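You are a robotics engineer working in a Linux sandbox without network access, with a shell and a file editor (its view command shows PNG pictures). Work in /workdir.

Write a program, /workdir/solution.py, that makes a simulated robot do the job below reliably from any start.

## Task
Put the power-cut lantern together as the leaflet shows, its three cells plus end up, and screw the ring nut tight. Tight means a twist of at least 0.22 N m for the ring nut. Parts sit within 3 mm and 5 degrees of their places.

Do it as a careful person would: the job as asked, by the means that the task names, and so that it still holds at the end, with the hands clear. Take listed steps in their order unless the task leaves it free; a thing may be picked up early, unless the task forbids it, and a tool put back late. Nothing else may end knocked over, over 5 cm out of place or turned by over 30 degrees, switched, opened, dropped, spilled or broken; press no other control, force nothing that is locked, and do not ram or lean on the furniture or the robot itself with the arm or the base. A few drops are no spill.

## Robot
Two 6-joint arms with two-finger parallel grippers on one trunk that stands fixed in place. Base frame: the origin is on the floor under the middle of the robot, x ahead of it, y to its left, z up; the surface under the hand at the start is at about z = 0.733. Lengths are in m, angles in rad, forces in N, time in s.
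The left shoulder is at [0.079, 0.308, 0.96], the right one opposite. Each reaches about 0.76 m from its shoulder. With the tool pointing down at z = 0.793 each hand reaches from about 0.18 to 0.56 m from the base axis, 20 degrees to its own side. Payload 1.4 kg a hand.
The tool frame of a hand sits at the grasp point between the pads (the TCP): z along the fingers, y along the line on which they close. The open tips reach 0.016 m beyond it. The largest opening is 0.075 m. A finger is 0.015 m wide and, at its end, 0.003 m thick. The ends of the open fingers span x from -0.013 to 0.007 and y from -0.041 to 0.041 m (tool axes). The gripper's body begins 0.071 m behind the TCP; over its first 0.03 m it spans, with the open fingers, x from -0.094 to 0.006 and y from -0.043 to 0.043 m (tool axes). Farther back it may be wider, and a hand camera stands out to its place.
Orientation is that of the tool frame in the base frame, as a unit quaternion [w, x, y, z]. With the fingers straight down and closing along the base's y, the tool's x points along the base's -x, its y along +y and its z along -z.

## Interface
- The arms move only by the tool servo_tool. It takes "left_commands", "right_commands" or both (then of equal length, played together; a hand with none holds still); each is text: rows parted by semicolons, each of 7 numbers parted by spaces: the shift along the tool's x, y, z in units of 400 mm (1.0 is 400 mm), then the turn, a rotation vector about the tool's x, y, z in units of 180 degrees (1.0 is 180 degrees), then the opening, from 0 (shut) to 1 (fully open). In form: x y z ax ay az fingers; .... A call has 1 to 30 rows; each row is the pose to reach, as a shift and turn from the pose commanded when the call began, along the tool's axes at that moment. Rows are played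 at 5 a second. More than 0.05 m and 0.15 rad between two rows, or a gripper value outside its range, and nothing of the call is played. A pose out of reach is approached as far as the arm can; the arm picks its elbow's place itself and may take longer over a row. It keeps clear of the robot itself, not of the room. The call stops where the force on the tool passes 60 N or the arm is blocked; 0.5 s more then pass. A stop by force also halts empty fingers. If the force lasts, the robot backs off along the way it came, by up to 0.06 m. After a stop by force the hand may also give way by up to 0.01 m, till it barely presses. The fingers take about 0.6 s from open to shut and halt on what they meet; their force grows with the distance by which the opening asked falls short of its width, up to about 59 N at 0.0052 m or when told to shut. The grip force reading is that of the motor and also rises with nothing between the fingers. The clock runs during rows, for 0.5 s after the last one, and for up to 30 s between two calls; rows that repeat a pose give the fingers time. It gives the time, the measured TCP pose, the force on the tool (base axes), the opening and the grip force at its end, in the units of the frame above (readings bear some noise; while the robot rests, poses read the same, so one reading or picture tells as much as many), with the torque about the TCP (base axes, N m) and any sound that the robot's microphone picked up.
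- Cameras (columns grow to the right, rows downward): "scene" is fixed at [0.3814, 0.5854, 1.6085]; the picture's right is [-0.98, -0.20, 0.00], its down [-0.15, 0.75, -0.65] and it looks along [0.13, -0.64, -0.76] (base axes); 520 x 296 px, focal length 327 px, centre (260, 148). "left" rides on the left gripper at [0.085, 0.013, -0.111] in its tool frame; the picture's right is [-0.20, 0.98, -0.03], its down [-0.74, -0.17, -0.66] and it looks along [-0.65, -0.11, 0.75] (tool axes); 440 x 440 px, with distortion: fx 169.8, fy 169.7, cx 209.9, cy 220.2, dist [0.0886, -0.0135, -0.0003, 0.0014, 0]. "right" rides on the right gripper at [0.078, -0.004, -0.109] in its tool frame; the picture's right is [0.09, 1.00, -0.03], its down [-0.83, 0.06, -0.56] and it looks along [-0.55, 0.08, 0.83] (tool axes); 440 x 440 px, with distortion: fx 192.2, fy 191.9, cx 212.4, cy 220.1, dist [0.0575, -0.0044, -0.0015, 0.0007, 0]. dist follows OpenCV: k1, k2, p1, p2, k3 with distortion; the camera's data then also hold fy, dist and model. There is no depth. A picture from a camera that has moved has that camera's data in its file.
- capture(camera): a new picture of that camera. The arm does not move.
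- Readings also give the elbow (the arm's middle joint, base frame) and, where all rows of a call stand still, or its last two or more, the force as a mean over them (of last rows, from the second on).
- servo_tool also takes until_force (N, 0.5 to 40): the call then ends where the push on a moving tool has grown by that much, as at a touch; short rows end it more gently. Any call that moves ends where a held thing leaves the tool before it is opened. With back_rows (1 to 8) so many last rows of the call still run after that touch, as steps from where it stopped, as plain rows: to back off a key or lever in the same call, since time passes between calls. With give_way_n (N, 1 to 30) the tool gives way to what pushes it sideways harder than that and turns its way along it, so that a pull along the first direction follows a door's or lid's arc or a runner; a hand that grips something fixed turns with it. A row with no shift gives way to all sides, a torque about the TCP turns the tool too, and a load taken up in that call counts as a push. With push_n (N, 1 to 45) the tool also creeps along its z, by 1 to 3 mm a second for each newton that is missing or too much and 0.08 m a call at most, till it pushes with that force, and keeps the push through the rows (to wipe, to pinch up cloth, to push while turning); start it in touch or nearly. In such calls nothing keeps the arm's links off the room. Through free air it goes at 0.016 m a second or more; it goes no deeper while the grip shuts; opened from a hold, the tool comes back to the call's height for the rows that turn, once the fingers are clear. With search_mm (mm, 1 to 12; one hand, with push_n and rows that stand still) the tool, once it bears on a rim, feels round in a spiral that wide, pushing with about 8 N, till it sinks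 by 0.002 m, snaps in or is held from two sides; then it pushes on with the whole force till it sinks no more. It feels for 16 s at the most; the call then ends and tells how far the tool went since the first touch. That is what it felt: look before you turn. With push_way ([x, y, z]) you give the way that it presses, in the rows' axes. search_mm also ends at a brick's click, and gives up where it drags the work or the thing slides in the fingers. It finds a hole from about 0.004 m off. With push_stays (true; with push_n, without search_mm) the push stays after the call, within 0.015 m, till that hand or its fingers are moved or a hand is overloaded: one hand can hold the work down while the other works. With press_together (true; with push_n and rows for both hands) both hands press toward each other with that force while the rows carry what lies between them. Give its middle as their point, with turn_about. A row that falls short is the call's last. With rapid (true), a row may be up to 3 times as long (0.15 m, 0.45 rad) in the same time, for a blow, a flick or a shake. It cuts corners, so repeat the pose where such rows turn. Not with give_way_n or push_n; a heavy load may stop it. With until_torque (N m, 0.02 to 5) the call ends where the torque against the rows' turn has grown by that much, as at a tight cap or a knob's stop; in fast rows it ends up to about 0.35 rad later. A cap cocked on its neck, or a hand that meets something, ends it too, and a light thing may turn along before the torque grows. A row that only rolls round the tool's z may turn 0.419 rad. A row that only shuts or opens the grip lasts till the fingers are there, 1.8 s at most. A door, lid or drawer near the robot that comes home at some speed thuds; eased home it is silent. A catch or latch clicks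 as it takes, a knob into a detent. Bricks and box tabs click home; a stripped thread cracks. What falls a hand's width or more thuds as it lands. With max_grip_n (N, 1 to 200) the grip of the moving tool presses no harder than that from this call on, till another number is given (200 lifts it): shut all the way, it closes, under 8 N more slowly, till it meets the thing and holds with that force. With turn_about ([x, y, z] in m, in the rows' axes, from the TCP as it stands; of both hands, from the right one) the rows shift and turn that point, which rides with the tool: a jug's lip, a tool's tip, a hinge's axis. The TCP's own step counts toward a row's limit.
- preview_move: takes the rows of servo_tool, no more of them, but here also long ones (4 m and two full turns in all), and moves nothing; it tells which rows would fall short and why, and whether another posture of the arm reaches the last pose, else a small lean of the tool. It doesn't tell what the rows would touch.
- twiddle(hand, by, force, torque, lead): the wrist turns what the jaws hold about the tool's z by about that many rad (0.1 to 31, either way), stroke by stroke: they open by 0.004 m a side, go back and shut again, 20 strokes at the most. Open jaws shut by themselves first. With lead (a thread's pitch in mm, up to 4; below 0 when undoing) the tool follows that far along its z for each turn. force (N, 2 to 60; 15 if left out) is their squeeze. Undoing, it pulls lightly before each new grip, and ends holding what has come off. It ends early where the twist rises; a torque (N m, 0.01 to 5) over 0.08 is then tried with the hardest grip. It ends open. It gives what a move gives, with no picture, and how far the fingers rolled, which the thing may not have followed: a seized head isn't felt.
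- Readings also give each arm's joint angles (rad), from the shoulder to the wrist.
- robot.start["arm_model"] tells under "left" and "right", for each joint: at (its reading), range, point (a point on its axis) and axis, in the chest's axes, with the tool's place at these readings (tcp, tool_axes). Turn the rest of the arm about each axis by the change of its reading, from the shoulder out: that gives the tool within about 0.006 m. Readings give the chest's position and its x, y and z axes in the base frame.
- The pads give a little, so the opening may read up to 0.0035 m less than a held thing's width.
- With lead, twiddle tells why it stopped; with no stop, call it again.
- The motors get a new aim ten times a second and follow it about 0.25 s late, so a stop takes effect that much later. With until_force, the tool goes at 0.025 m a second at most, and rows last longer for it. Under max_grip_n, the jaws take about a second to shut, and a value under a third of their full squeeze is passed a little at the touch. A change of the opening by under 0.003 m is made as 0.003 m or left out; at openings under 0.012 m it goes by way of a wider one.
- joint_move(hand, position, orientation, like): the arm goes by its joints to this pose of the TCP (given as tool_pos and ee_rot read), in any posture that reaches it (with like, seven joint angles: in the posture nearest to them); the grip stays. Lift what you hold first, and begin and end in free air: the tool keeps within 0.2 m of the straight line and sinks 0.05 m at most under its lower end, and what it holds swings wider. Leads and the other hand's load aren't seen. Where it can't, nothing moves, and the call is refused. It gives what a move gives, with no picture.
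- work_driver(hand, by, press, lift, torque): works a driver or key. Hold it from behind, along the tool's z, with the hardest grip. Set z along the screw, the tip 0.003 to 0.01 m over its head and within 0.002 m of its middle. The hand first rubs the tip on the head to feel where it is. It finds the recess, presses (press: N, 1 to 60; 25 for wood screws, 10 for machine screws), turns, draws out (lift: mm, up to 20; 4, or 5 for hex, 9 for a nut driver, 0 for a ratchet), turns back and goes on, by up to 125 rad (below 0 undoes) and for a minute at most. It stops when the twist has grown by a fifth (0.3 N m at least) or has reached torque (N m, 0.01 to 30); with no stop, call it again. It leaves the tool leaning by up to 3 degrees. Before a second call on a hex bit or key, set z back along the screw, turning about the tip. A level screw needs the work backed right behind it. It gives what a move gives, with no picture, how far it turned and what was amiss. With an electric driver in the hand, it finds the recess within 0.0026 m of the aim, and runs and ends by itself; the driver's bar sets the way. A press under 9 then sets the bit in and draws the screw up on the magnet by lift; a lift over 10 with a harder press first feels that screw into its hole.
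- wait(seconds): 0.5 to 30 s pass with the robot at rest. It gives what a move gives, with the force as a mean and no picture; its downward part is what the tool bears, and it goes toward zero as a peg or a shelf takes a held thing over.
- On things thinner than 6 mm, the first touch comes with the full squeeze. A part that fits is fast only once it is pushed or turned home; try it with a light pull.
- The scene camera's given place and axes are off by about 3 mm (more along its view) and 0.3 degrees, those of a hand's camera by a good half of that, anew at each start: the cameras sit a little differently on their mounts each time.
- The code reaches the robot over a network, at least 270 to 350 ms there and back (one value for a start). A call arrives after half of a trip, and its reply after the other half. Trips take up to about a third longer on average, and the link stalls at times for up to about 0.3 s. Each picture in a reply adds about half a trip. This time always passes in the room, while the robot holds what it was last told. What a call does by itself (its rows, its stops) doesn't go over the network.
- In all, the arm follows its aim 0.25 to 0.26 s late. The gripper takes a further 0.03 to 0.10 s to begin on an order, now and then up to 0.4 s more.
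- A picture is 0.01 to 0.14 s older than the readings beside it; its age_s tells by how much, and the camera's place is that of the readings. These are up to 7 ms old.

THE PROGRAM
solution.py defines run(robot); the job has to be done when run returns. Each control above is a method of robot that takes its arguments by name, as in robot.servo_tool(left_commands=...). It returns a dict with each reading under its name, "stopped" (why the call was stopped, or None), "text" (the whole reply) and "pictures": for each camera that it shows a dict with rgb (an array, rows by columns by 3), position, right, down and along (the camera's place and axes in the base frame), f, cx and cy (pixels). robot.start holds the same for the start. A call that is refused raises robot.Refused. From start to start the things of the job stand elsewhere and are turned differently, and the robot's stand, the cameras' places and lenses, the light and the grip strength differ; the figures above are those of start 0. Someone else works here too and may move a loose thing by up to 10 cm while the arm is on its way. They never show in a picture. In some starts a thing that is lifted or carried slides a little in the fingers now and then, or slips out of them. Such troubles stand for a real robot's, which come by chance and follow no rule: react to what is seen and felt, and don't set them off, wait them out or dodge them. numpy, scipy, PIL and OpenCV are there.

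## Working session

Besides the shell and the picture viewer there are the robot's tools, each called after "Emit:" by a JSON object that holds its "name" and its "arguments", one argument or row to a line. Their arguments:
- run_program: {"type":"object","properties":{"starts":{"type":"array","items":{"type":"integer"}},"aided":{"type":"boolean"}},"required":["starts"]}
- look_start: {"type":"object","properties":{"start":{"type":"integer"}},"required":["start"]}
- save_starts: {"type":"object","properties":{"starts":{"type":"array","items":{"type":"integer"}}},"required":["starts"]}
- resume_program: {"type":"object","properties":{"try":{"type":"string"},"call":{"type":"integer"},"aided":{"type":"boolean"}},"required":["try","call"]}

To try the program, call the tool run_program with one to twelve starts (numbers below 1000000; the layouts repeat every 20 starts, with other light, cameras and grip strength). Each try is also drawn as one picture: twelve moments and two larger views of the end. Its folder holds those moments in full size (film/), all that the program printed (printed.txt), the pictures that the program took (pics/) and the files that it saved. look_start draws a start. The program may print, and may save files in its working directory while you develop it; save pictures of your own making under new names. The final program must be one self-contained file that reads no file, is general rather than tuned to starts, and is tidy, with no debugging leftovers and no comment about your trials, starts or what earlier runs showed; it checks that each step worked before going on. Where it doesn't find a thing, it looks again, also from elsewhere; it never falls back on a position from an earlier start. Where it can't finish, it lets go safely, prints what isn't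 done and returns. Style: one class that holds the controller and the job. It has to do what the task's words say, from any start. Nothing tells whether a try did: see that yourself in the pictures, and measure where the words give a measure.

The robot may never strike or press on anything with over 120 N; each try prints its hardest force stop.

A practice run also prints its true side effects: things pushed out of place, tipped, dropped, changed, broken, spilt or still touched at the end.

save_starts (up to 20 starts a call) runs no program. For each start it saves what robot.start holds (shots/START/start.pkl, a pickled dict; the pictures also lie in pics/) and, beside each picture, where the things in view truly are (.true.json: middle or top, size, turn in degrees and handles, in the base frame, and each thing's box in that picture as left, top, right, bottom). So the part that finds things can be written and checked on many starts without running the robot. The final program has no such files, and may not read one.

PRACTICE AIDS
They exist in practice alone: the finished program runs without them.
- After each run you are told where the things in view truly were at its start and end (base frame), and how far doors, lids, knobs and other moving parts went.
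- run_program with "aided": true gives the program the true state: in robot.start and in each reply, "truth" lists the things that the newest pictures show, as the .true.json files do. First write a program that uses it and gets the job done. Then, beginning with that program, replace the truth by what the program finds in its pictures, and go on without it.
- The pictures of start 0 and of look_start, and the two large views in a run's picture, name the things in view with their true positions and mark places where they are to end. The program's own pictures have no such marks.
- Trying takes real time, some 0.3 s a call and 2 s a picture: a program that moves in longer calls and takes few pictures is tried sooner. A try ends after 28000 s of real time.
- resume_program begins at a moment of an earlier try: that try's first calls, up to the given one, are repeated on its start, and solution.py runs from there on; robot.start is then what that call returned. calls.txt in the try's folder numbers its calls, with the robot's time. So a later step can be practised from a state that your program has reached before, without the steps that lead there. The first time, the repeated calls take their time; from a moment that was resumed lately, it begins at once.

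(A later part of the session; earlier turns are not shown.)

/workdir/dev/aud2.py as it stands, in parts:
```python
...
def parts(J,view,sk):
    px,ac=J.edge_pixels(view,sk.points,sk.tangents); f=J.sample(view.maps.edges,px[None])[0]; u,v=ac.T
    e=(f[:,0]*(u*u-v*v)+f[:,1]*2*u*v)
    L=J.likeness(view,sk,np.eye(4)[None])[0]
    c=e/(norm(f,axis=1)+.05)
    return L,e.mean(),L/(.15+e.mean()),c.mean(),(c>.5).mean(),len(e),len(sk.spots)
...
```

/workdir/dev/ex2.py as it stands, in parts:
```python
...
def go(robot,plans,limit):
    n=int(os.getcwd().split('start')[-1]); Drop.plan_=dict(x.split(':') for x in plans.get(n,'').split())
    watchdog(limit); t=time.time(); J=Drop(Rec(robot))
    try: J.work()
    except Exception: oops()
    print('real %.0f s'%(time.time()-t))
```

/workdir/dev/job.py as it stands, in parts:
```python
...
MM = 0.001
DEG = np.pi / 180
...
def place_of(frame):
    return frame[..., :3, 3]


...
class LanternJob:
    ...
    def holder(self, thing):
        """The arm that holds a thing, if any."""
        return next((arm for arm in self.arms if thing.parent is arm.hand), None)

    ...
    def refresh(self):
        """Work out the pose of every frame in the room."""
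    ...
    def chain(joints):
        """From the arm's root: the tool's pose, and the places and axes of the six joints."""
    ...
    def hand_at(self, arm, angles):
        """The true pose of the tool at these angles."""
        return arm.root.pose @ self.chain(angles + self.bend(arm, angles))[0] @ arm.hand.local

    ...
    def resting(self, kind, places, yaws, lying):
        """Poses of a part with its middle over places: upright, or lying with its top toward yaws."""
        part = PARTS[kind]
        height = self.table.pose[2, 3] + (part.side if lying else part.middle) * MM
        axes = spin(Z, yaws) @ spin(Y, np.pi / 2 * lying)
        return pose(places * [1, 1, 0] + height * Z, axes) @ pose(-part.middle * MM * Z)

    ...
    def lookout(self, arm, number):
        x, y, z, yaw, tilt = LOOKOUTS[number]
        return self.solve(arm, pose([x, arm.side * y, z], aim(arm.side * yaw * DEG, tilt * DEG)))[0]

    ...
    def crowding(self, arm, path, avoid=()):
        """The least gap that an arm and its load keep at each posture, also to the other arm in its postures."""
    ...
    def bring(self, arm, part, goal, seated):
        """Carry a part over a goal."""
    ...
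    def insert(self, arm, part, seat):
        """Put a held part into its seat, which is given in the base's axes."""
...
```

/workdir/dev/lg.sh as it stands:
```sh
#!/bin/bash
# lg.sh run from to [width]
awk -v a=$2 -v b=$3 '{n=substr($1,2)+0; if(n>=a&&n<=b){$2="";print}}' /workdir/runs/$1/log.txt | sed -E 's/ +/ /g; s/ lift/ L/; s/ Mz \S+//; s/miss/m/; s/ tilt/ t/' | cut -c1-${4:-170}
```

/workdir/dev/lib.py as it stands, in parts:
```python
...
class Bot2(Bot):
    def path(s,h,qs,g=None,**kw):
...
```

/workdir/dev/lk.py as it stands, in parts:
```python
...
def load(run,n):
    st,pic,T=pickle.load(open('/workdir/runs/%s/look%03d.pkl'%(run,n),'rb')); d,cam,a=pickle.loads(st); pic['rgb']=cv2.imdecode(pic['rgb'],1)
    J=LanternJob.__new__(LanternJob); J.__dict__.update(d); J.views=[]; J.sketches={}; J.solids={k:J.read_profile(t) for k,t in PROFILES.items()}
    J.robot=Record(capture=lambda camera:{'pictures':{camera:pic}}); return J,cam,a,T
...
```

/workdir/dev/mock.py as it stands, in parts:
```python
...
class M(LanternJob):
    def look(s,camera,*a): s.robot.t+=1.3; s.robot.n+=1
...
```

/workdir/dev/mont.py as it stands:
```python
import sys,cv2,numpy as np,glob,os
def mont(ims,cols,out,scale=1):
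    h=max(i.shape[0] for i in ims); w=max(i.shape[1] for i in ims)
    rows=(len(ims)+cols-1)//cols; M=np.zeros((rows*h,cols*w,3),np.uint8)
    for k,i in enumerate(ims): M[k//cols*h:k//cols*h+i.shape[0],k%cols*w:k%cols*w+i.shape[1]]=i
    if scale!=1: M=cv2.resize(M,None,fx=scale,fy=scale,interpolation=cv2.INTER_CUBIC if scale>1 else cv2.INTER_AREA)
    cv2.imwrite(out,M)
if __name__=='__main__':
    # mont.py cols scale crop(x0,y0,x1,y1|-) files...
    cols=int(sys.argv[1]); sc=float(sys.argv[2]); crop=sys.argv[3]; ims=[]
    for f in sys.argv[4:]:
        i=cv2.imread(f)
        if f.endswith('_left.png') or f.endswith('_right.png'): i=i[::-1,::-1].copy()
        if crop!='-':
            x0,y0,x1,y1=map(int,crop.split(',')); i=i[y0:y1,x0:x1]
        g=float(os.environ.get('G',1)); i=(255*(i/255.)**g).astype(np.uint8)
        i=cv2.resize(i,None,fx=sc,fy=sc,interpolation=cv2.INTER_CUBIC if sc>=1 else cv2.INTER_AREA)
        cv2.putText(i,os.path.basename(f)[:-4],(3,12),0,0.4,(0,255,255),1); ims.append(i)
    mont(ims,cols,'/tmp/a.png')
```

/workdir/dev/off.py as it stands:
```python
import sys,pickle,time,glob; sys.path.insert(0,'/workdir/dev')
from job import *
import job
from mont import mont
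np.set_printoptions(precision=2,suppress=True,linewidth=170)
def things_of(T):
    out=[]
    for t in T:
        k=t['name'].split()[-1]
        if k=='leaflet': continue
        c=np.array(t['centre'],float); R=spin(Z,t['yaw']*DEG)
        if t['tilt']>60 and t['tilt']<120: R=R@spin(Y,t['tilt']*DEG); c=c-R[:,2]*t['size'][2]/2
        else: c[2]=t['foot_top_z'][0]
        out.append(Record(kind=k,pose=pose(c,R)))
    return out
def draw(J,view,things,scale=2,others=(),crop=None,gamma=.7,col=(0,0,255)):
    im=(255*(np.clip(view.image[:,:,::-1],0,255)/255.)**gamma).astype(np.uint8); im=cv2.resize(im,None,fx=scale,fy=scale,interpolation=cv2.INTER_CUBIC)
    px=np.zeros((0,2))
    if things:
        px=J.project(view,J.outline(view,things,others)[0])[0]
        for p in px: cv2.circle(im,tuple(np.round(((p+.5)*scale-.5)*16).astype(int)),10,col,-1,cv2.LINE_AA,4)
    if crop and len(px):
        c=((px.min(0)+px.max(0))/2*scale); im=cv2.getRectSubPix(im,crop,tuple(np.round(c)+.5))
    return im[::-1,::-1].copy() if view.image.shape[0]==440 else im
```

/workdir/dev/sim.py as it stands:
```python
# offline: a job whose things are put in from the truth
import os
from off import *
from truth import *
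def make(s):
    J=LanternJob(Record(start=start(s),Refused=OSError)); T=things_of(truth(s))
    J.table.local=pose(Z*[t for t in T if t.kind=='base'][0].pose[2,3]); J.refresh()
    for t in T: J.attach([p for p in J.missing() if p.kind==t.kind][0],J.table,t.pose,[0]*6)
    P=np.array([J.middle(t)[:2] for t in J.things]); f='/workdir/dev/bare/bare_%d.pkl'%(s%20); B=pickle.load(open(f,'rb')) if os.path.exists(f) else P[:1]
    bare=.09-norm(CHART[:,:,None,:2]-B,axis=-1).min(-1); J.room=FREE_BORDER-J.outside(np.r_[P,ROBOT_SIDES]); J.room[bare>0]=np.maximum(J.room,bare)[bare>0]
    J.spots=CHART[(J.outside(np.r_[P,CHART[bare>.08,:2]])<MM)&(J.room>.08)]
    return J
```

```bash
cd /workdir/dev; cat > t38.py <<'E'
from lk import *
J,cam,a,T=load('034_start63',290); J.look(cam,*a); part=J.parts[-1]; arm=J.holder(part)
def follow(ar,path,**k):
    print(ar.name,len(path),path[-1],place_of(J.hand_at(ar,path[-1])),J.crowding(ar,path).min()/MM); ar.angles=path[-1]; J.refresh()
J.follow=follow; J.weigh=lambda a:0
J.bring(arm,part,J.resting('nut',np.array([.36,.24,0]),30*DEG,1),False)
for k in (0,.3,.6): q=J.lookout(J.arms[0],0)-k*np.eye(6)[1]; print(q,J.chain(q)[1][2:5]+J.arms[0].origin,place_of(J.hand_at(J.arms[0],q)))
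E
python3 t38.py; timeout 500 python3 mock.py 9 11
```

```text
left 6 [ 0.3  -0.51  1.79  1.27 -0.21  0.72] [0.27 0.35 1.09] 18.780848077008443
right 41 [ 1.12  1.17  0.9   0.41 -0.29  0.52] [0.36 0.24 0.78] 14.764690712094307
[ 0.3  -0.21  1.79  1.27 -0.21  0.72] [[0.03 0.29 1.22]
 [0.26 0.36 1.28]
 [0.28 0.37 1.21]] [0.3  0.36 1.03]
[ 0.3  -0.51  1.79  1.27 -0.21  0.72] [[-0.04  0.27  1.19]
 [ 0.16  0.33  1.32]
 [ 0.2   0.34  1.26]] [0.27 0.35 1.09]
[ 0.3  -0.81  1.79  1.27 -0.21  0.72] [[-0.1   0.25  1.14]
 [ 0.06  0.3   1.33]
 [ 0.11  0.32  1.28]] [0.22 0.34 1.14]
9  put-base0(0.36 0.14) drag t562 screw 0 235 OK 319 calls 827 s sim, 83 s
11  put-base0(0.40 0.20) drag t584 screw 0 230 OK 321 calls 850 s sim, 80 s
```

```bash
cd /workdir; cat > solution.py <<'E'
import sys; sys.path.insert(0,'/workdir/dev')
from ex2 import go
P={63:'cell:far dragcell:1',68:'cell:far',69:'cell:far dragcell:1',72:'cell:lay dragcell:1',73:'cell:lay',74:'cell:far dragnut:1'}
def run(robot): go(robot,P,3300)
E
```

```text
(no output)
```

Emit:
{"name": "run_program", "arguments": {
  "starts": [52,63,68,69,72,73,74,57,55,44,61,59],
  "aided": true
}}

```text
start 52: the program ran to its end; ended at 1159 s after 436 calls; force stops 0; side effects: none; picture: runs/035_start52/film.png
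truly, at the start (base frame, m): lantern base middle [0.425, -0.02, 0.816], turned -92.0 degrees; dry cell middle [0.446, 0.221, 0.755], turned 2.0 degrees; dry cell middle [0.486, 0.178, 0.755], turned 162.0 degrees; dry cell middle [0.558, 0.364, 0.755], turned -132.0 degrees; battery housing middle [0.605, 0.124, 0.763], turned -25.0 degrees; light tower middle [0.187, -0.14, 0.749], turned -116.0 degrees; lantern globe middle [0.308, 0.116, 0.758], turned -96.0 degrees; lantern hood middle [0.342, -0.196, 0.738], turned -96.0 degrees; ring nut middle [0.496, -0.23, 0.738], turned -44.0 degrees; leaflet middle [0.753, -0.101, 0.857], turned -122.0 degrees
truly, at the end (base frame, m): lantern base middle [0.435, -0.019, 0.816], turned -86.0 degrees; battery housing middle [0.436, -0.019, 0.779], turned -22.0 degrees; light tower middle [0.435, -0.019, 0.843], turned 3.0 degrees; lantern globe middle [0.436, -0.019, 0.84], turned -150.0 degrees; lantern hood middle [0.435, -0.019, 0.882], turned -64.0 degrees; ring nut middle [0.435, -0.019, 0.915], turned -117.0 degrees
A step went wrong: the tower isn't seen in its place.
The lantern is put together and its nut is tight.
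real 1798 s

start 63: the program ran to its end; ended at 1098 s after 406 calls; force stops 0; side effects: none; picture: runs/035_start63/film.png
truly, at the start (base frame, m): lantern base middle [0.65, -0.084, 0.812], turned 132.0 degrees; dry cell middle [0.445, -0.18, 0.751], turned 128.0 degrees; dry cell middle [0.354, -0.009, 0.751], turned 35.0 degrees; dry cell middle [0.617, -0.337, 0.751], turned 33.0 degrees; battery housing middle [0.472, 0.02, 0.759], turned -78.0 degrees; light tower middle [0.69, -0.183, 0.745], turned -34.0 degrees; lantern globe middle [0.482, 0.129, 0.754], turned -153.0 degrees; lantern hood middle [0.688, -0.434, 0.734], turned 12.0 degrees; ring nut middle [0.538, -0.146, 0.734], turned -31.0 degrees
truly, at the end (base frame, m): lantern base middle [0.363, 0.106, 0.812], turned -136.0 degrees; battery housing middle [0.363, 0.106, 0.775], turned -74.0 degrees; light tower middle [0.363, 0.106, 0.839], turned 4.0 degrees; lantern globe middle [0.363, 0.105, 0.836], turned -165.0 degrees; lantern hood middle [0.363, 0.106, 0.878], turned 81.0 degrees; ring nut middle [0.363, 0.106, 0.911], turned -135.0 degrees
A step went wrong: test drop of the cell.
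A step went wrong: test drag of the cell.
The lantern is put together and its nut is tight.
real 1632 s

start 68: the program ran to its end; ended at 1241 s after 453 calls; force stops 0; side effects: none; picture: runs/035_start68/film.png
truly, at the start (base frame, m): lantern base middle [0.486, -0.035, 0.818], turned -53.0 degrees; dry cell middle [0.642, 0.105, 0.757], turned -63.0 degrees; dry cell middle [0.44, 0.203, 0.757], turned -156.0 degrees; dry cell middle [0.52, 0.184, 0.757], turned 4.0 degrees; battery housing middle [0.468, 0.29, 0.765], turned -106.0 degrees; light tower middle [0.512, -0.167, 0.751], turned -20.0 degrees; lantern globe middle [0.704, 0.047, 0.76], turned -95.0 degrees; lantern hood middle [0.694, -0.097, 0.74], turned 29.0 degrees; ring nut middle [0.464, -0.185, 0.74], turned -11.0 degrees
truly, at the end (base frame, m): lantern base middle [0.451, 0.079, 0.818], turned -57.0 degrees; battery housing middle [0.45, 0.079, 0.781], turned -173.0 degrees; light tower middle [0.45, 0.079, 0.845], turned 0.0 degrees; lantern globe middle [0.451, 0.079, 0.842], turned -117.0 degrees; lantern hood middle [0.45, 0.079, 0.884], turned 30.0 degrees; ring nut middle [0.451, 0.079, 0.917], turned -169.0 degrees
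A step went wrong: the base isn't where it was.
A step went wrong: stopped in row 9 (left hand): the held thing left the tool; the commanded pose is now the measured one.
A step went wrong: test drop of the cell.
The lantern is put together and its nut is tight.
real 1872 s

start 69: the program ran to its end; ended at 1301 s after 443 calls; force stops 0; side effects: none; picture: runs/035_start69/film.png
truly, at the start (base frame, m): lantern base middle [0.646, -0.01, 0.829], turned 111.0 degrees; dry cell middle [0.435, -0.008, 0.767], turned 116.0 degrees; dry cell middle [0.641, -0.315, 0.767], turned -7.0 degrees; dry cell middle [0.365, 0.033, 0.767], turned -44.0 degrees; battery housing middle [0.501, 0.144, 0.776], turned -94.0 degrees; light tower middle [0.496, -0.104, 0.762], turned 93.0 degrees; lantern globe middle [0.421, 0.312, 0.771], turned 17.0 degrees; lantern hood middle [0.759, -0.175, 0.751], turned -16.0 degrees; ring nut middle [0.461, -0.129, 0.751], turned 113.0 degrees
truly, at the end (base frame, m): lantern base middle [0.367, 0.136, 0.829], turned 112.0 degrees; battery housing middle [0.367, 0.136, 0.792], turned -103.0 degrees; light tower middle [0.367, 0.136, 0.856], turned 116.0 degrees; lantern globe middle [0.368, 0.136, 0.853], turned -25.0 degrees; lantern hood middle [0.367, 0.136, 0.895], turned 21.0 degrees; ring nut middle [0.367, 0.136, 0.927], turned -160.0 degrees
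A step went wrong: test drop of the cell.
A step went wrong: test drag of the cell.
The lantern is put together and its nut is tight.
real 1865 s

start 72: the program ran to its end; ended at 1226 s after 450 calls; force stops 0; side effects: none; picture: runs/035_start72/film.png
truly, at the start (base frame, m): lantern base middle [0.425, -0.02, 0.816], turned -92.0 degrees; dry cell middle [0.446, 0.221, 0.755], turned 2.0 degrees; dry cell middle [0.486, 0.178, 0.755], turned 162.0 degrees; dry cell middle [0.558, 0.364, 0.755], turned -132.0 degrees; battery housing middle [0.605, 0.124, 0.763], turned -25.0 degrees; light tower middle [0.187, -0.14, 0.749], turned -116.0 degrees; lantern globe middle [0.308, 0.116, 0.758], turned -96.0 degrees; lantern hood middle [0.342, -0.196, 0.738], turned -96.0 degrees; ring nut middle [0.496, -0.23, 0.738], turned -44.0 degrees
truly, at the end (base frame, m): lantern base middle [0.43, -0.023, 0.816], turned -97.0 degrees; battery housing middle [0.431, -0.023, 0.779], turned -37.0 degrees; light tower middle [0.43, -0.023, 0.843], turned 39.0 degrees; lantern globe middle [0.431, -0.023, 0.84], turned -139.0 degrees; lantern hood middle [0.43, -0.023, 0.882], turned -67.0 degrees; ring nut middle [0.43, -0.023, 0.915], turned 22.0 degrees
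A step went wrong: test drop of the cell.
A step went wrong: test drag of the cell.
A step went wrong: the nut isn't where it was.
The lantern is put together and its nut is tight.
real 1799 s

start 73: the program ran to its end; ended at 1256 s after 448 calls; force stops 0; side effects: none; picture: runs/035_start73/film.png
truly, at the start (base frame, m): lantern base middle [0.559, -0.124, 0.823], turned -3.0 degrees; dry cell middle [0.537, 0.14, 0.762], turned 41.0 degrees; dry cell middle [0.514, -0.239, 0.762], turned 3.0 degrees; dry cell middle [0.412, -0.244, 0.762], turned -180.0 degrees; battery housing middle [0.636, 0.082, 0.77], turned -121.0 degrees; light tower middle [0.47, 0.012, 0.756], turned 38.0 degrees; lantern globe middle [0.46, 0.131, 0.765], turned -69.0 degrees; lantern hood middle [0.415, -0.102, 0.745], turned 64.0 degrees; ring nut middle [0.565, -0.301, 0.745], turned -74.0 degrees
truly, at the end (base frame, m): lantern base middle [0.43, -0.388, 0.823], turned -83.0 degrees; battery housing middle [0.431, -0.388, 0.786], turned -175.0 degrees; light tower middle [0.43, -0.388, 0.85], turned -7.0 degrees; lantern globe middle [0.43, -0.387, 0.847], turned -148.0 degrees; lantern hood middle [0.43, -0.388, 0.889], turned -1.0 degrees; ring nut middle [0.43, -0.388, 0.922], turned 80.0 degrees
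A step went wrong: the base isn't where it was.
A step went wrong: test drop of the cell.
The lantern is put together and its nut is tight.
real 1876 s

start 74: the program ran to its end; ended at 979 s after 368 calls; force stops 0; side effects: none; picture: runs/035_start74/film.png
truly, at the start (base frame, m): lantern base middle [0.567, -0.018, 0.817], turned -177.0 degrees; dry cell middle [0.411, -0.077, 0.755], turned 12.0 degrees; dry cell middle [0.427, 0.306, 0.755], turned 38.0 degrees; dry cell middle [0.443, -0.224, 0.755], turned -61.0 degrees; battery housing middle [0.531, 0.143, 0.764], turned -88.0 degrees; light tower middle [0.396, 0.166, 0.75], turned -38.0 degrees; lantern globe middle [0.357, -0.143, 0.759], turned -143.0 degrees; lantern hood middle [0.561, -0.21, 0.739], turned -146.0 degrees; ring nut middle [0.465, -0.298, 0.739], turned 63.0 degrees; leaflet middle [0.761, 0.157, 0.857], turned -72.0 degrees
truly, at the end (base frame, m): lantern base middle [0.385, 0.028, 0.817], turned -137.0 degrees; battery housing middle [0.385, 0.028, 0.78], turned -106.0 degrees; light tower middle [0.385, 0.027, 0.844], turned -40.0 degrees; lantern globe middle [0.385, 0.027, 0.841], turned -151.0 degrees; lantern hood middle [0.385, 0.027, 0.883], turned -114.0 degrees; ring nut middle [0.385, 0.028, 0.915], turned 172.0 degrees
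A step went wrong: test drag of the nut.
The lantern is put together and its nut is tight.
real 1568 s

start 57: the program ran to its end; ended at 1020 s after 382 calls; force stops 0; side effects: none; picture: runs/035_start57/film.png
truly, at the start (base frame, m): lantern base middle [0.546, -0.157, 0.831], turned -26.0 degrees; dry cell middle [0.55, -0.057, 0.77], turned -158.0 degrees; dry cell middle [0.413, 0.225, 0.77], turned 58.0 degrees; dry cell middle [0.693, 0.023, 0.77], turned 127.0 degrees; battery housing middle [0.596, 0.063, 0.778], turned 86.0 degrees; light tower middle [0.487, 0.276, 0.764], turned 176.0 degrees; lantern globe middle [0.482, 0.127, 0.773], turned 13.0 degrees; lantern hood middle [0.439, 0.023, 0.753], turned -71.0 degrees; ring nut middle [0.457, -0.084, 0.753], turned 69.0 degrees
truly, at the end (base frame, m): lantern base middle [0.471, -0.199, 0.831], turned -27.0 degrees; battery housing middle [0.47, -0.199, 0.794], turned 42.0 degrees; light tower middle [0.47, -0.199, 0.858], turned 103.0 degrees; lantern globe middle [0.471, -0.199, 0.855], turned -9.0 degrees; lantern hood middle [0.471, -0.199, 0.897], turned -117.0 degrees; ring nut middle [0.471, -0.199, 0.93], turned 109.0 degrees
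The lantern is put together and its nut is tight.
real 1598 s

start 55: the program ran to its end; ended at 987 s after 358 calls; force stops 0; side effects: none; picture: runs/035_start55/film.png
truly, at the start (base frame, m): lantern base middle [0.63, -0.027, 0.814], turned -89.0 degrees; dry cell middle [0.445, -0.318, 0.752], turned -5.0 degrees; dry cell middle [0.471, 0.098, 0.752], turned -92.0 degrees; dry cell middle [0.517, -0.44, 0.752], turned -34.0 degrees; battery housing middle [0.401, -0.068, 0.761], turned -163.0 degrees; light tower middle [0.39, 0.22, 0.747], turned -50.0 degrees; lantern globe middle [0.409, -0.176, 0.756], turned -158.0 degrees; lantern hood middle [0.589, -0.25, 0.736], turned 153.0 degrees; ring nut middle [0.609, -0.377, 0.736], turned -139.0 degrees
truly, at the end (base frame, m): lantern base middle [0.36, 0.125, 0.814], turned -16.0 degrees; battery housing middle [0.36, 0.125, 0.777], turned -79.0 degrees; light tower middle [0.361, 0.125, 0.841], turned -27.0 degrees; lantern globe middle [0.36, 0.126, 0.838], turned -155.0 degrees; lantern hood middle [0.36, 0.124, 0.88], turned -161.0 degrees; ring nut middle [0.36, 0.125, 0.912], turned -86.0 degrees
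The lantern is put together and its nut is tight.
real 1551 s

start 44: the program ran to its end; ended at 966 s after 371 calls; force stops 0; side effects: none; picture: runs/035_start44/film.png
truly, at the start (base frame, m): lantern base middle [0.568, -0.028, 0.82], turned -97.0 degrees; dry cell middle [0.469, 0.011, 0.758], turned -123.0 degrees; dry cell middle [0.441, -0.112, 0.758], turned 158.0 degrees; dry cell middle [0.381, -0.28, 0.758], turned -84.0 degrees; battery housing middle [0.489, 0.132, 0.767], turned -171.0 degrees; light tower middle [0.425, -0.048, 0.753], turned 147.0 degrees; lantern globe middle [0.325, 0.247, 0.762], turned 16.0 degrees; lantern hood middle [0.611, -0.311, 0.742], turned 89.0 degrees; ring nut middle [0.594, -0.202, 0.742], turned 34.0 degrees
truly, at the end (base frame, m): lantern base middle [0.368, 0.039, 0.82], turned -54.0 degrees; battery housing middle [0.369, 0.039, 0.783], turned 147.0 degrees; light tower middle [0.369, 0.039, 0.847], turned 129.0 degrees; lantern globe middle [0.37, 0.039, 0.844], turned 13.0 degrees; lantern hood middle [0.369, 0.039, 0.885], turned 130.0 degrees; ring nut middle [0.368, 0.039, 0.918], turned -148.0 degrees
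The lantern is put together and its nut is tight.
real 1600 s

start 61: the program ran to its end; ended at 1428 s after 512 calls; force stops 0; side effects: none; picture: runs/035_start61/film.png
truly, at the start (base frame, m): lantern base middle [0.718, 0.124, 0.828], turned -55.0 degrees; dry cell middle [0.487, 0.083, 0.766], turned -30.0 degrees; dry cell middle [0.44, 0.31, 0.766], turned 4.0 degrees; dry cell middle [0.396, 0.474, 0.766], turned 84.0 degrees; battery housing middle [0.526, 0.467, 0.775], turned -80.0 degrees; light tower middle [0.551, 0.029, 0.761], turned 170.0 degrees; lantern globe middle [0.495, -0.079, 0.77], turned -13.0 degrees; lantern hood middle [0.743, -0.143, 0.75], turned -5.0 degrees; ring nut middle [0.478, 0.011, 0.75], turned -21.0 degrees
truly, at the end (base frame, m): lantern base middle [0.453, 0.179, 0.828], turned -57.0 degrees; battery housing middle [0.454, 0.179, 0.791], turned -139.0 degrees; light tower middle [0.453, 0.179, 0.855], turned 144.0 degrees; lantern globe middle [0.454, 0.178, 0.852], turned -9.0 degrees; lantern hood middle [0.453, 0.179, 0.894], turned 30.0 degrees; ring nut middle [0.453, 0.179, 0.927], turned 86.0 degrees
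A step went wrong: the cell doesn't go in.
A step went wrong: the cell doesn't go in.
The lantern is put together and its nut is tight.
real 2059 s

start 59: the program ran to its end; ended at 1190 s after 413 calls; force stops 0; side effects: none; picture: runs/035_start59/film.png
truly, at the start (base frame, m): lantern base middle [0.674, 0.109, 0.818], turned 149.0 degrees; dry cell middle [0.542, 0.269, 0.757], turned -39.0 degrees; dry cell middle [0.591, 0.239, 0.757], turned -15.0 degrees; dry cell middle [0.48, 0.214, 0.757], turned 37.0 degrees; battery housing middle [0.513, 0.356, 0.765], turned -4.0 degrees; light tower middle [0.628, 0.417, 0.751], turned -83.0 degrees; lantern globe middle [0.503, 0.026, 0.76], turned -158.0 degrees; lantern hood middle [0.764, -0.124, 0.74], turned -158.0 degrees; ring nut middle [0.38, 0.336, 0.74], turned 123.0 degrees
truly, at the end (base frame, m): lantern base middle [0.467, 0.144, 0.818], turned 138.0 degrees; battery housing middle [0.468, 0.143, 0.781], turned -64.0 degrees; light tower middle [0.467, 0.144, 0.845], turned -124.0 degrees; lantern globe middle [0.467, 0.144, 0.842], turned -145.0 degrees; lantern hood middle [0.467, 0.144, 0.884], turned -126.0 degrees; ring nut middle [0.467, 0.144, 0.917], turned 145.0 degrees
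The lantern is put together and its nut is tight.
real 1945 s
```

```bash
cd /workdir; cp solution.py old/stub_ex2.py; cp dev/job.py solution.py; cp -r src old/src_035; cd dev; grep -n 'MISHAP' ../runs/035_start{52,61,68,73}/log.txt | cut -c9-170; n=$(grep -m1 MISHAP ../runs/035_start61/log.txt | sed -E 's/#([0-9]+).*/\1/'); ./lg.sh 035_start61 $((n-52)) $((n+3)) 150
```

```text
035_start52/log.txt:194:#168 t438 MISHAP the tower isn't seen in its place advance > insert > leave
035_start61/log.txt:157:#133 t405 MISHAP the cell doesn't go in advance > insert > thread
035_start61/log.txt:196:#170 t500 MISHAP the cell doesn't go in advance > insert > thread
035_start68/log.txt:35:#23 t96 MISHAP the base isn't where it was advance > pick > pick > check
035_start68/log.txt:109:#91 t270 MISHAP stopped in row 9 (left hand): the held thing left the tool; the commanded pose is now the measured one advance > pick > pi
035_start68/log.txt:168:#140 t417 MISHAP test drop of the cell advance > insert > bring
035_start73/log.txt:35:#22 t100 MISHAP the base isn't where it was advance > pick > pick > check
035_start73/log.txt:82:#64 t218 MISHAP test drop of the cell advance > insert > bring
#81 r slide lower m -1.2 0.1 -1.1 L 1.07 w 32.0 Fz 2 rel -1.7 -0.1 24.4 t 0.5 0.3
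#82 look left fix -0.4 0.0 -0.2 rel -1.1 0.4 23.9 t 0.5 0.2 true -1 1 24 [ ba*73 ce*73 ]
#83 look right fix 0.2 0.7 0.6 rel -2.0 0.1 24.5 t 1.1 0.5 true -1 2 24 [ ce*81 ba74 ]
#84 r slide settle m -0.9 -0.1 -2.4 L 1.07 w 32.0 Fz -2 rel -1.1 -0.2 19.6 t 0.3 0.0
#85 r slide settle m -0.6 -0.3 -2.3 L 1.07 w 32.0 Fz -3 rel -0.8 -0.4 19.8 t 0.2 0.1
#86 r slide settle m 0.2 -0.5 -0.5 L 1.07 w 32.0 Fz -3 rel 0.4 -0.6 21.5 t -0.2 0.2
#87 r feel thread m -1.2 0.7 -1.8 L 1.07 w 32.0 Fz 1 rel -1.3 0.5 1.3 t 0.0 0.2
#88 r slide lower m 0.0 1.1 5.6 L 1.07 w 32.0 Fz 5 rel 0.2 1.3 -0.4 t -0.2 -0.2
#90 r slide release m 1.1 -1.6 -2.3 L 0.00 w 41.9 Fz -1 rel 0.0 0.0 -0.0 t -0.0 -0.0
#91 look left fix 0.0 0.0 0.1 rel -0.3 0.3 -0.1 t 0.2 0.1 true -0 1 0 [ ba*78 ]
#92 look right fix -1.1 0.3 0.2 rel -0.2 0.1 -0.0 t -0.0 0.4 true -0 2 0 [ ba79 ]
#92 TRACE cell 0.8134249343118916
#92 SEATED cell rel -0.2 0.1 -0.0 t -0.0 0.4
#92 STEP
#92 PICK cell left angle 50 [0.4024 0.4777 0.7636]
#94 r travel park m 0.8 -0.1 1.4 L 0.00 w 41.9 Fz 2
#95 l travel approach m 0.7 -0.3 1.0 L 0.00 w 55.0 Fz 2
#96 look left fix 2.2 -3.8 -2.2 [ ce*79 ] CATCH table
#97 l slide pick m 0.6 0.5 0.8 L 0.00 w 55.0 Fz 2
#98 look left fix 0.5 -0.3 0.1 [ ce*78 ]
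#99 l slide settle m 0.8 -0.2 -0.1 L 0.00 w 55.0 Fz 2
#100 grip 32.3
#101 l hoist pick m 0.9 0.2 1.4 L 1.00 w 32.3 Fz 1
#102 look left fix 0.2 -0.9 -0.6 [ ce*89 ] CATCH cell -2 8 0/6 2 -0 m0.82 m0.89
#102 INSERT cell left
#103 l travel approach m -0.6 0.7 -1.3 L 1.00 w 32.3 Fz -2 rel 7.2 -13.2 88.8 t -0.0 0.1
#104 look left fix 0.2 -0.1 0.6 rel 7.9 -13.2 88.2 t -0.6 -0.1 true 4 -16 87 [ ce*84 ba*72 ]
#105 r travel watch m 1.2 0.2 2.1 L 0.00 w 41.9 Fz 3 rel 7.8 -13.1 88.3 t -0.6 -0.2
#106 look right fix -0.6 0.9 1.9 rel 8.0 -13.5 88.3 t -0.6 -0.2 true 4 -16 87 [ ba*66 ]
#107 l slide lower m -0.8 -0.2 -2.4 L 1.13 w 32.3 Fz -1 rel -0.8 -0.1 54.5 t 0.1 0.3
#108 l slide lower m 1.2 -0.8 2.6 L 1.13 w 32.3 Fz 1 rel 1.2 -1.0 28.1 t -0.0 0.3
#109 look right fix 0.1 -0.4 0.1 rel 0.9 -2.0 28.1 t -0.0 0.3 true -3 -3 27 [ ba*76 ]
#110 look left fix -0.3 0.3 -0.4 rel 0.6 0.2 27.2 t -0.2 0.3 true -2 -3 27 [ ce*88 ba75 ]
#111 l slide settle m 0.5 1.1 -1.6 L 1.13 w 32.3 Fz 0 rel 0.7 1.3 20.5 t -0.3 -0.2
#112 l slide settle m 0.2 -1.0 -1.0 L 1.13 w 32.3 Fz -3 rel 0.0 -1.1 21.0 t 0.2 0.1
#113 l feel thread m 1.4 1.1 11.0 L 1.13 w 32.3 Fz 5 rel 2.0 2.6 14.0 t -0.7 -1.6
#114 l slide lower m -0.9 0.3 -2.8 L 1.13 w 32.3 Fz -4 rel -0.9 0.3 22.7 t 0.1 0.1
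#115 look right fix 0.0 -0.1 0.1 rel -0.8 -0.7 22.7 t 0.1 0.1 true -4 -4 21 [ ba*74 ]
#116 look left fix -0.1 -0.9 -1.0 rel -1.0 -0.3 21.3 t -0.2 0.2 true -4 -4 21 [ ce*88 ba74 ]
#117 l feel thread m -0.8 -0.9 8.2 L 1.13 w 32.3 Fz 5 rel -0.8 -0.9 11.2 t -0.0 -0.1
#118 l slide lower m -0.2 1.6 -3.5 L 1.13 w 32.3 Fz -4 rel -0.5 1.7 22.0 t 0.3 -0.1
#119 look right fix -0.0 -0.0 0.1 rel -0.5 0.7 22.0 t 0.3 -0.1 true -3 -2 22 [ ba*75 ]
#120 look left fix -0.1 -0.2 0.2 rel -0.5 1.7 22.0 t 0.3 -0.2 true -3 -2 22 [ ce*88 ba73 ]
#121 l feel thread m -0.7 -1.3 9.7 L 1.13 w 32.3 Fz 5 rel -0.6 -1.0 12.8 t -0.1 -0.3
#122 l slide lower m 0.1 1.2 -3.1 L 1.13 w 32.3 Fz -4 rel -0.2 1.2 22.5 t 0.4 0.1
#123 look right fix -0.0 -0.0 0.1 rel -0.1 0.2 22.5 t 0.4 0.1 true -3 -3 22 [ ba*75 ]
#124 look left fix -0.0 -0.2 -0.1 rel -0.2 0.9 22.3 t 0.3 0.1 true -3 -3 22 [ ce*91 ba71 ]
#125 l feel thread m 2.0 1.0 9.7 L 1.13 w 32.3 Fz 4 rel 3.2 2.0 12.8 t -1.4 -1.1
#126 l slide lower m -0.2 -0.2 -2.7 L 1.13 w 32.3 Fz -4 rel -0.4 -0.1 22.9 t 0.3 -0.1
#127 look right fix -0.0 0.0 0.1 rel -0.5 -1.0 22.9 t 0.3 -0.1 true -3 -4 23 [ ba*74 ]
#128 look left fix 0.1 -0.3 -0.1 rel -0.1 -0.1 22.7 t 0.2 -0.1 true -3 -4 23 [ ce*92 ba71 ]
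#129 l feel thread m 1.2 0.8 9.1 L 1.13 w 32.3 Fz 4 rel 1.3 1.2 12.1 t -0.1 -0.4
#130 l slide lower m -1.1 0.4 -3.7 L 1.13 w 32.3 Fz -3 rel -1.6 0.2 21.8 t 0.6 0.3
#131 look right fix 0.0 0.0 0.1 rel -1.6 -0.7 21.9 t 0.6 0.3 true -5 -3 22 [ ba*75 ]
#132 look left fix -0.2 0.2 0.1 rel -1.8 0.5 21.9 t 0.5 0.2 true -5 -3 22 [ ce*90 ba74 ]
#133 l feel thread m 3.5 4.2 7.5 L 1.13 w 32.3 Fz 1 rel 4.5 5.9 10.6 t -1.2 -1.9
#133 MISHAP the cell doesn't go in advance > insert > thread
#134 grip 32.3
#135 l hoist recover m 0.6 -0.7 0.8 L 1.00 w 32.3 Fz 0
#136 look left fix -0.1 -0.3 0.8 [ ce*90 ba66 ]
```

```bash
cd /workdir/dev; ./lg.sh 035_start61 137 225 130 | grep -v 'look.*fix' | grep -E 'feel|MISHAP|PUT|PICK|SEATED|lower.*rel.* -?[0-9]\.[0-9] t'; ./lg.sh 035_start52 156 190 160 | grep -v look_about; RAW=1 S=5 python3 lk.py 035_start61 115 116 127 128
```

```text
#150 l feel thread m 0.4 1.1 9.8 L 1.20 w 32.3 Fz 4 rel 0.6 1.7 12.8 t -0.2 -0.6
#154 l feel thread m 1.8 1.4 9.4 L 1.20 w 32.3 Fz 2 rel 2.4 2.6 12.4 t -0.7 -1.3
#158 l feel thread m -1.0 -1.3 9.8 L 1.20 w 32.3 Fz 5 rel -1.1 -1.1 12.8 t 0.1 -0.2
#162 l feel thread m 1.2 1.5 9.1 L 1.20 w 32.3 Fz 2 rel 2.2 2.9 12.2 t -1.1 -1.5
#166 l feel thread m 2.6 1.1 9.4 L 1.20 w 32.3 Fz 2 rel 3.3 2.2 12.5 t -0.8 -1.1
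#170 l feel thread m 2.6 2.1 8.3 L 1.20 w 32.3 Fz 2 rel 3.3 3.2 11.4 t -0.8 -1.2
#170 MISHAP the cell doesn't go in advance > insert > thread
#175 PUT cell left [0.44 0.34 0.734] [0. 0. 1.]
#187 PICK cell left angle 50 [0.4369 0.349 0.764 ]
#207 l feel thread m 1.1 1.8 10.8 L 1.08 w 32.3 Fz 4 rel 1.6 2.7 13.8 t -0.5 -1.0
#212 l feel thread m -1.0 -0.2 0.6 L 1.08 w 32.3 Fz 1 rel -0.7 0.2 3.7 t -0.3 -0.3
#213 l slide lower m 0.2 0.0 3.5 L 1.08 w 32.3 Fz 3 rel 0.1 0.2 -2.5 t 0.1 -0.1
#217 SEATED cell rel -0.1 -0.1 -0.0 t 0.1 0.4
#217 PICK housing left angle 55 [0.5327 0.4699 0.7691]
#156 look right fix 0.5 0.3 0.1 rel 0.1 -0.4 97.4 t -0.1 0.2 true -6 2 98 [ to*94 ba90 ]
#157 r feel thread m -2.3 3.0 -1.2 L 0.20 w 17.7 Fz 3 rel -2.7 3.3 74.3 t 0.6 -0.6
#158 r slide lower m -1.1 0.8 24.6 L 0.20 w 17.7 Fz 11 rel 1.1 -0.5 72.5 t -3.7 2.4
#160 r feel lower m -4.3 2.9 0.8 L 0.20 w 17.7 Fz 2 rel -4.9 3.1 43.4 t 0.7 -0.1
#161 r slide lower m -4.2 3.0 -2.3 L 0.20 w 17.7 Fz 3 rel -4.7 3.2 18.5 t 0.7 -0.2
#162 r slide lower m -1.7 1.9 8.2 L 0.20 w 17.7 Fz 6 rel -1.8 1.9 2.3 t -0.1 0.0
#163 look left fix -0.0 0.0 0.0 rel -4.4 4.0 0.8 t -0.1 -0.0 true -13 7 2 [ ba*54 ]
#164 look right fix -1.4 0.2 -0.3 rel -6.3 4.0 0.9 t -0.2 -0.0 true -13 7 2 [ to*94 ba66 ]
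#165 heard: thud
#166 r slide release m -0.6 0.9 -1.4 L 0.00 w 28.6 Fz -2 rel -0.0 0.0 0.0 t -0.0 0.0
#167 look left fix 0.0 0.0 0.0 rel 0.2 0.0 0.0 t 0.0 -0.0 true 7 106 -81 [ ba*57 ]
#168 look right fix 1.8 -0.1 1.2 rel 0.3 -0.1 0.0 t -0.0 -0.0 true 7 106 -81 [ ba74 ]
#168 TRACE tower -0.026564923946278313
#168 MISHAP the tower isn't seen in its place advance > insert > leave
#170 STEP
#170 SURVEY [] ['tower']
#172 look left fix 0.1 -0.5 -0.1 [ ba57 ]
#175 look right fix 0.3 0.1 -0.3 [ ba69 ]
#176 look scene fix -0.1 0.3 0.1 [ ba64 ]
#178 look left fix -1.1 -0.9 1.3 [ ba83 ]
#180 look right fix -0.7 1.9 0.6 [ ba82 ]
#180 search tower False 0.23 [0.4152 0.1177 0.7513] [0. 0. 1.]
#180 search tower True 0.46 [0.4139 0.1026 0.7378] [-0.0437 -0.999 0. ]
#180 PICK tower left angle 110 [0.4139 0.1026 0.7378]
#181 r travel park m 1.0 -1.7 2.1 L 0.00 w 40.5 Fz 2
#182 l travel approach m -0.7 -0.3 0.2 L 0.00 w 41.1 Fz 2
#183 look left fix -0.2 -0.7 -0.4 [ to*81 ba77 ]
#184 l slide pick m 0.8 0.5 1.0 L 0.00 w 41.1 Fz 1
#185 look left fix -0.0 -0.3 -0.4 [ to*81 ba57 ]
#186 l slide settle m 1.5 -0.8 2.6 L 0.00 w 40.8 Fz 2
#187 l slide settle m 2.0 -1.0 2.5 L 0.00 w 40.8 Fz 7
#188 l slide settle m 2.2 -0.9 2.4 L 0.00 w 40.8 Fz 8
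#189 l slide settle m 1.7 -1.0 2.0 L 0.00 w 40.8 Fz 8
#190 grip 17.7
```

View /tmp/a.png

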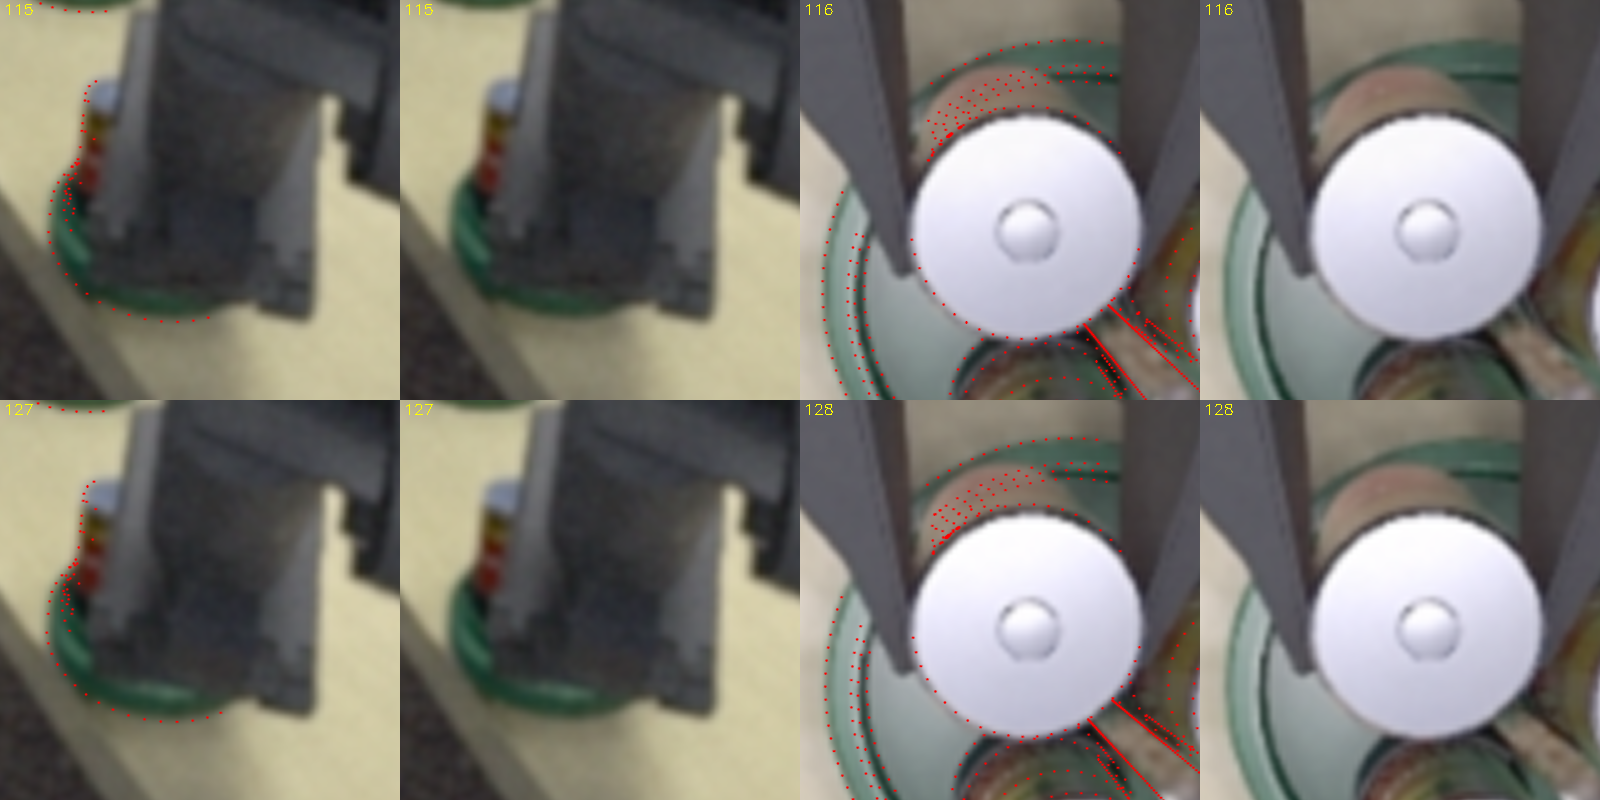

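```bash
cd /workdir/dev; ./lg.sh 035_start52 140 157 160; python3 mont.py 4 0.45 - ../runs/035_start61/v{106,115,148,205}.jpg ../runs/035_start52/v{147,149,151,152,155,156,163,164}.jpg 2>&1 | tail -1; ls ../runs/035_start61/v{14,20}* ../runs/035_start52/v1[45]*
```

```text
#140 r slide settle m -0.2 -0.4 -1.0 L 0.00 w 42.2 Fz 2
#141 grip 17.7
#142 r hoist pick m 1.7 1.7 0.7 L 0.20 w 17.7 Fz 1
#143 look right fix 0.4 0.9 -0.6 [ to*93 ba88 ] CATCH tower -10 3 0/3 12 0 m0.87 m0.93
#143 INSERT tower right
#145 r travel approach m 0.9 0.5 -1.6 L 0.20 w 17.7 Fz 1 rel 1.8 1.1 114.0 t -0.0 0.1
#146 look right fix 1.0 1.6 -0.8 rel 2.5 2.7 113.4 t 0.5 0.4 true -4 6 112 [ to*94 ba*59 ]
#147 l travel watch m 1.4 -2.2 1.3 L 0.00 w 46.9 Fz -2 rel 2.6 2.9 113.5 t 0.5 0.4
#148 look left fix 0.5 -0.1 1.0 rel 2.2 3.7 112.5 t 0.5 0.3 true -4 6 112 [ ba*70 ]
#149 r slide lower m -0.8 0.2 0.5 L 0.20 w 17.7 Fz -0 rel -1.1 0.0 98.6 t 0.3 0.1
#150 look left fix -0.1 -0.0 0.4 rel -1.3 1.0 98.3 t 0.3 0.1 true -8 2 98 [ ba*69 ]
#151 look right fix 0.0 -0.8 -0.3 rel -1.2 -0.5 98.1 t 0.4 0.2 true -8 2 98 [ to*94 ba87 ]
#152 r slide settle m -0.6 0.1 -0.3 L 0.20 w 17.7 Fz 0 rel -0.6 0.1 94.2 t 0.0 -0.2
#153 r feel thread m 3.3 -0.1 13.5 L 0.20 w 17.7 Fz 5 rel 4.5 -0.5 89.2 t -2.1 0.6
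#154 r slide lower m 0.4 -0.2 -0.5 L 0.20 w 17.7 Fz -2 rel 0.5 -0.3 97.5 t -0.3 0.0
#155 look left fix 0.1 -0.0 0.2 rel -0.5 -0.2 97.3 t -0.2 0.1 true -6 2 98 [ ba*70 ]
#156 look right fix 0.5 0.3 0.1 rel 0.1 -0.4 97.4 t -0.1 0.2 true -6 2 98 [ to*94 ba90 ]
#157 r feel thread m -2.3 3.0 -1.2 L 0.20 w 17.7 Fz 3 rel -2.7 3.3 74.3 t 0.6 -0.6
TypeError: unsupported operand type(s) for /: 'NoneType' and 'float'
../runs/035_start52/v143.jpg
../runs/035_start52/v146.jpg
../runs/035_start52/v148.jpg
../runs/035_start52/v150.jpg
../runs/035_start52/v151.jpg
../runs/035_start52/v155.jpg
../runs/035_start52/v156.jpg
../runs/035_start61/v141.jpg
../runs/035_start61/v143.jpg
../runs/035_start61/v146.jpg
../runs/035_start61/v147.jpg
../runs/035_start61/v201.jpg
../runs/035_start61/v204.jpg
../runs/035_start61/v205.jpg
../runs/035_start61/v209.jpg
```

```bash
cd /workdir/dev; python3 mont.py 3 0.6 - ../runs/035_start61/v{115,146,204}.jpg ../runs/035_start52/v{143,150,151}.jpg 2>&1 | tail -1
```

```text
(no output)
```

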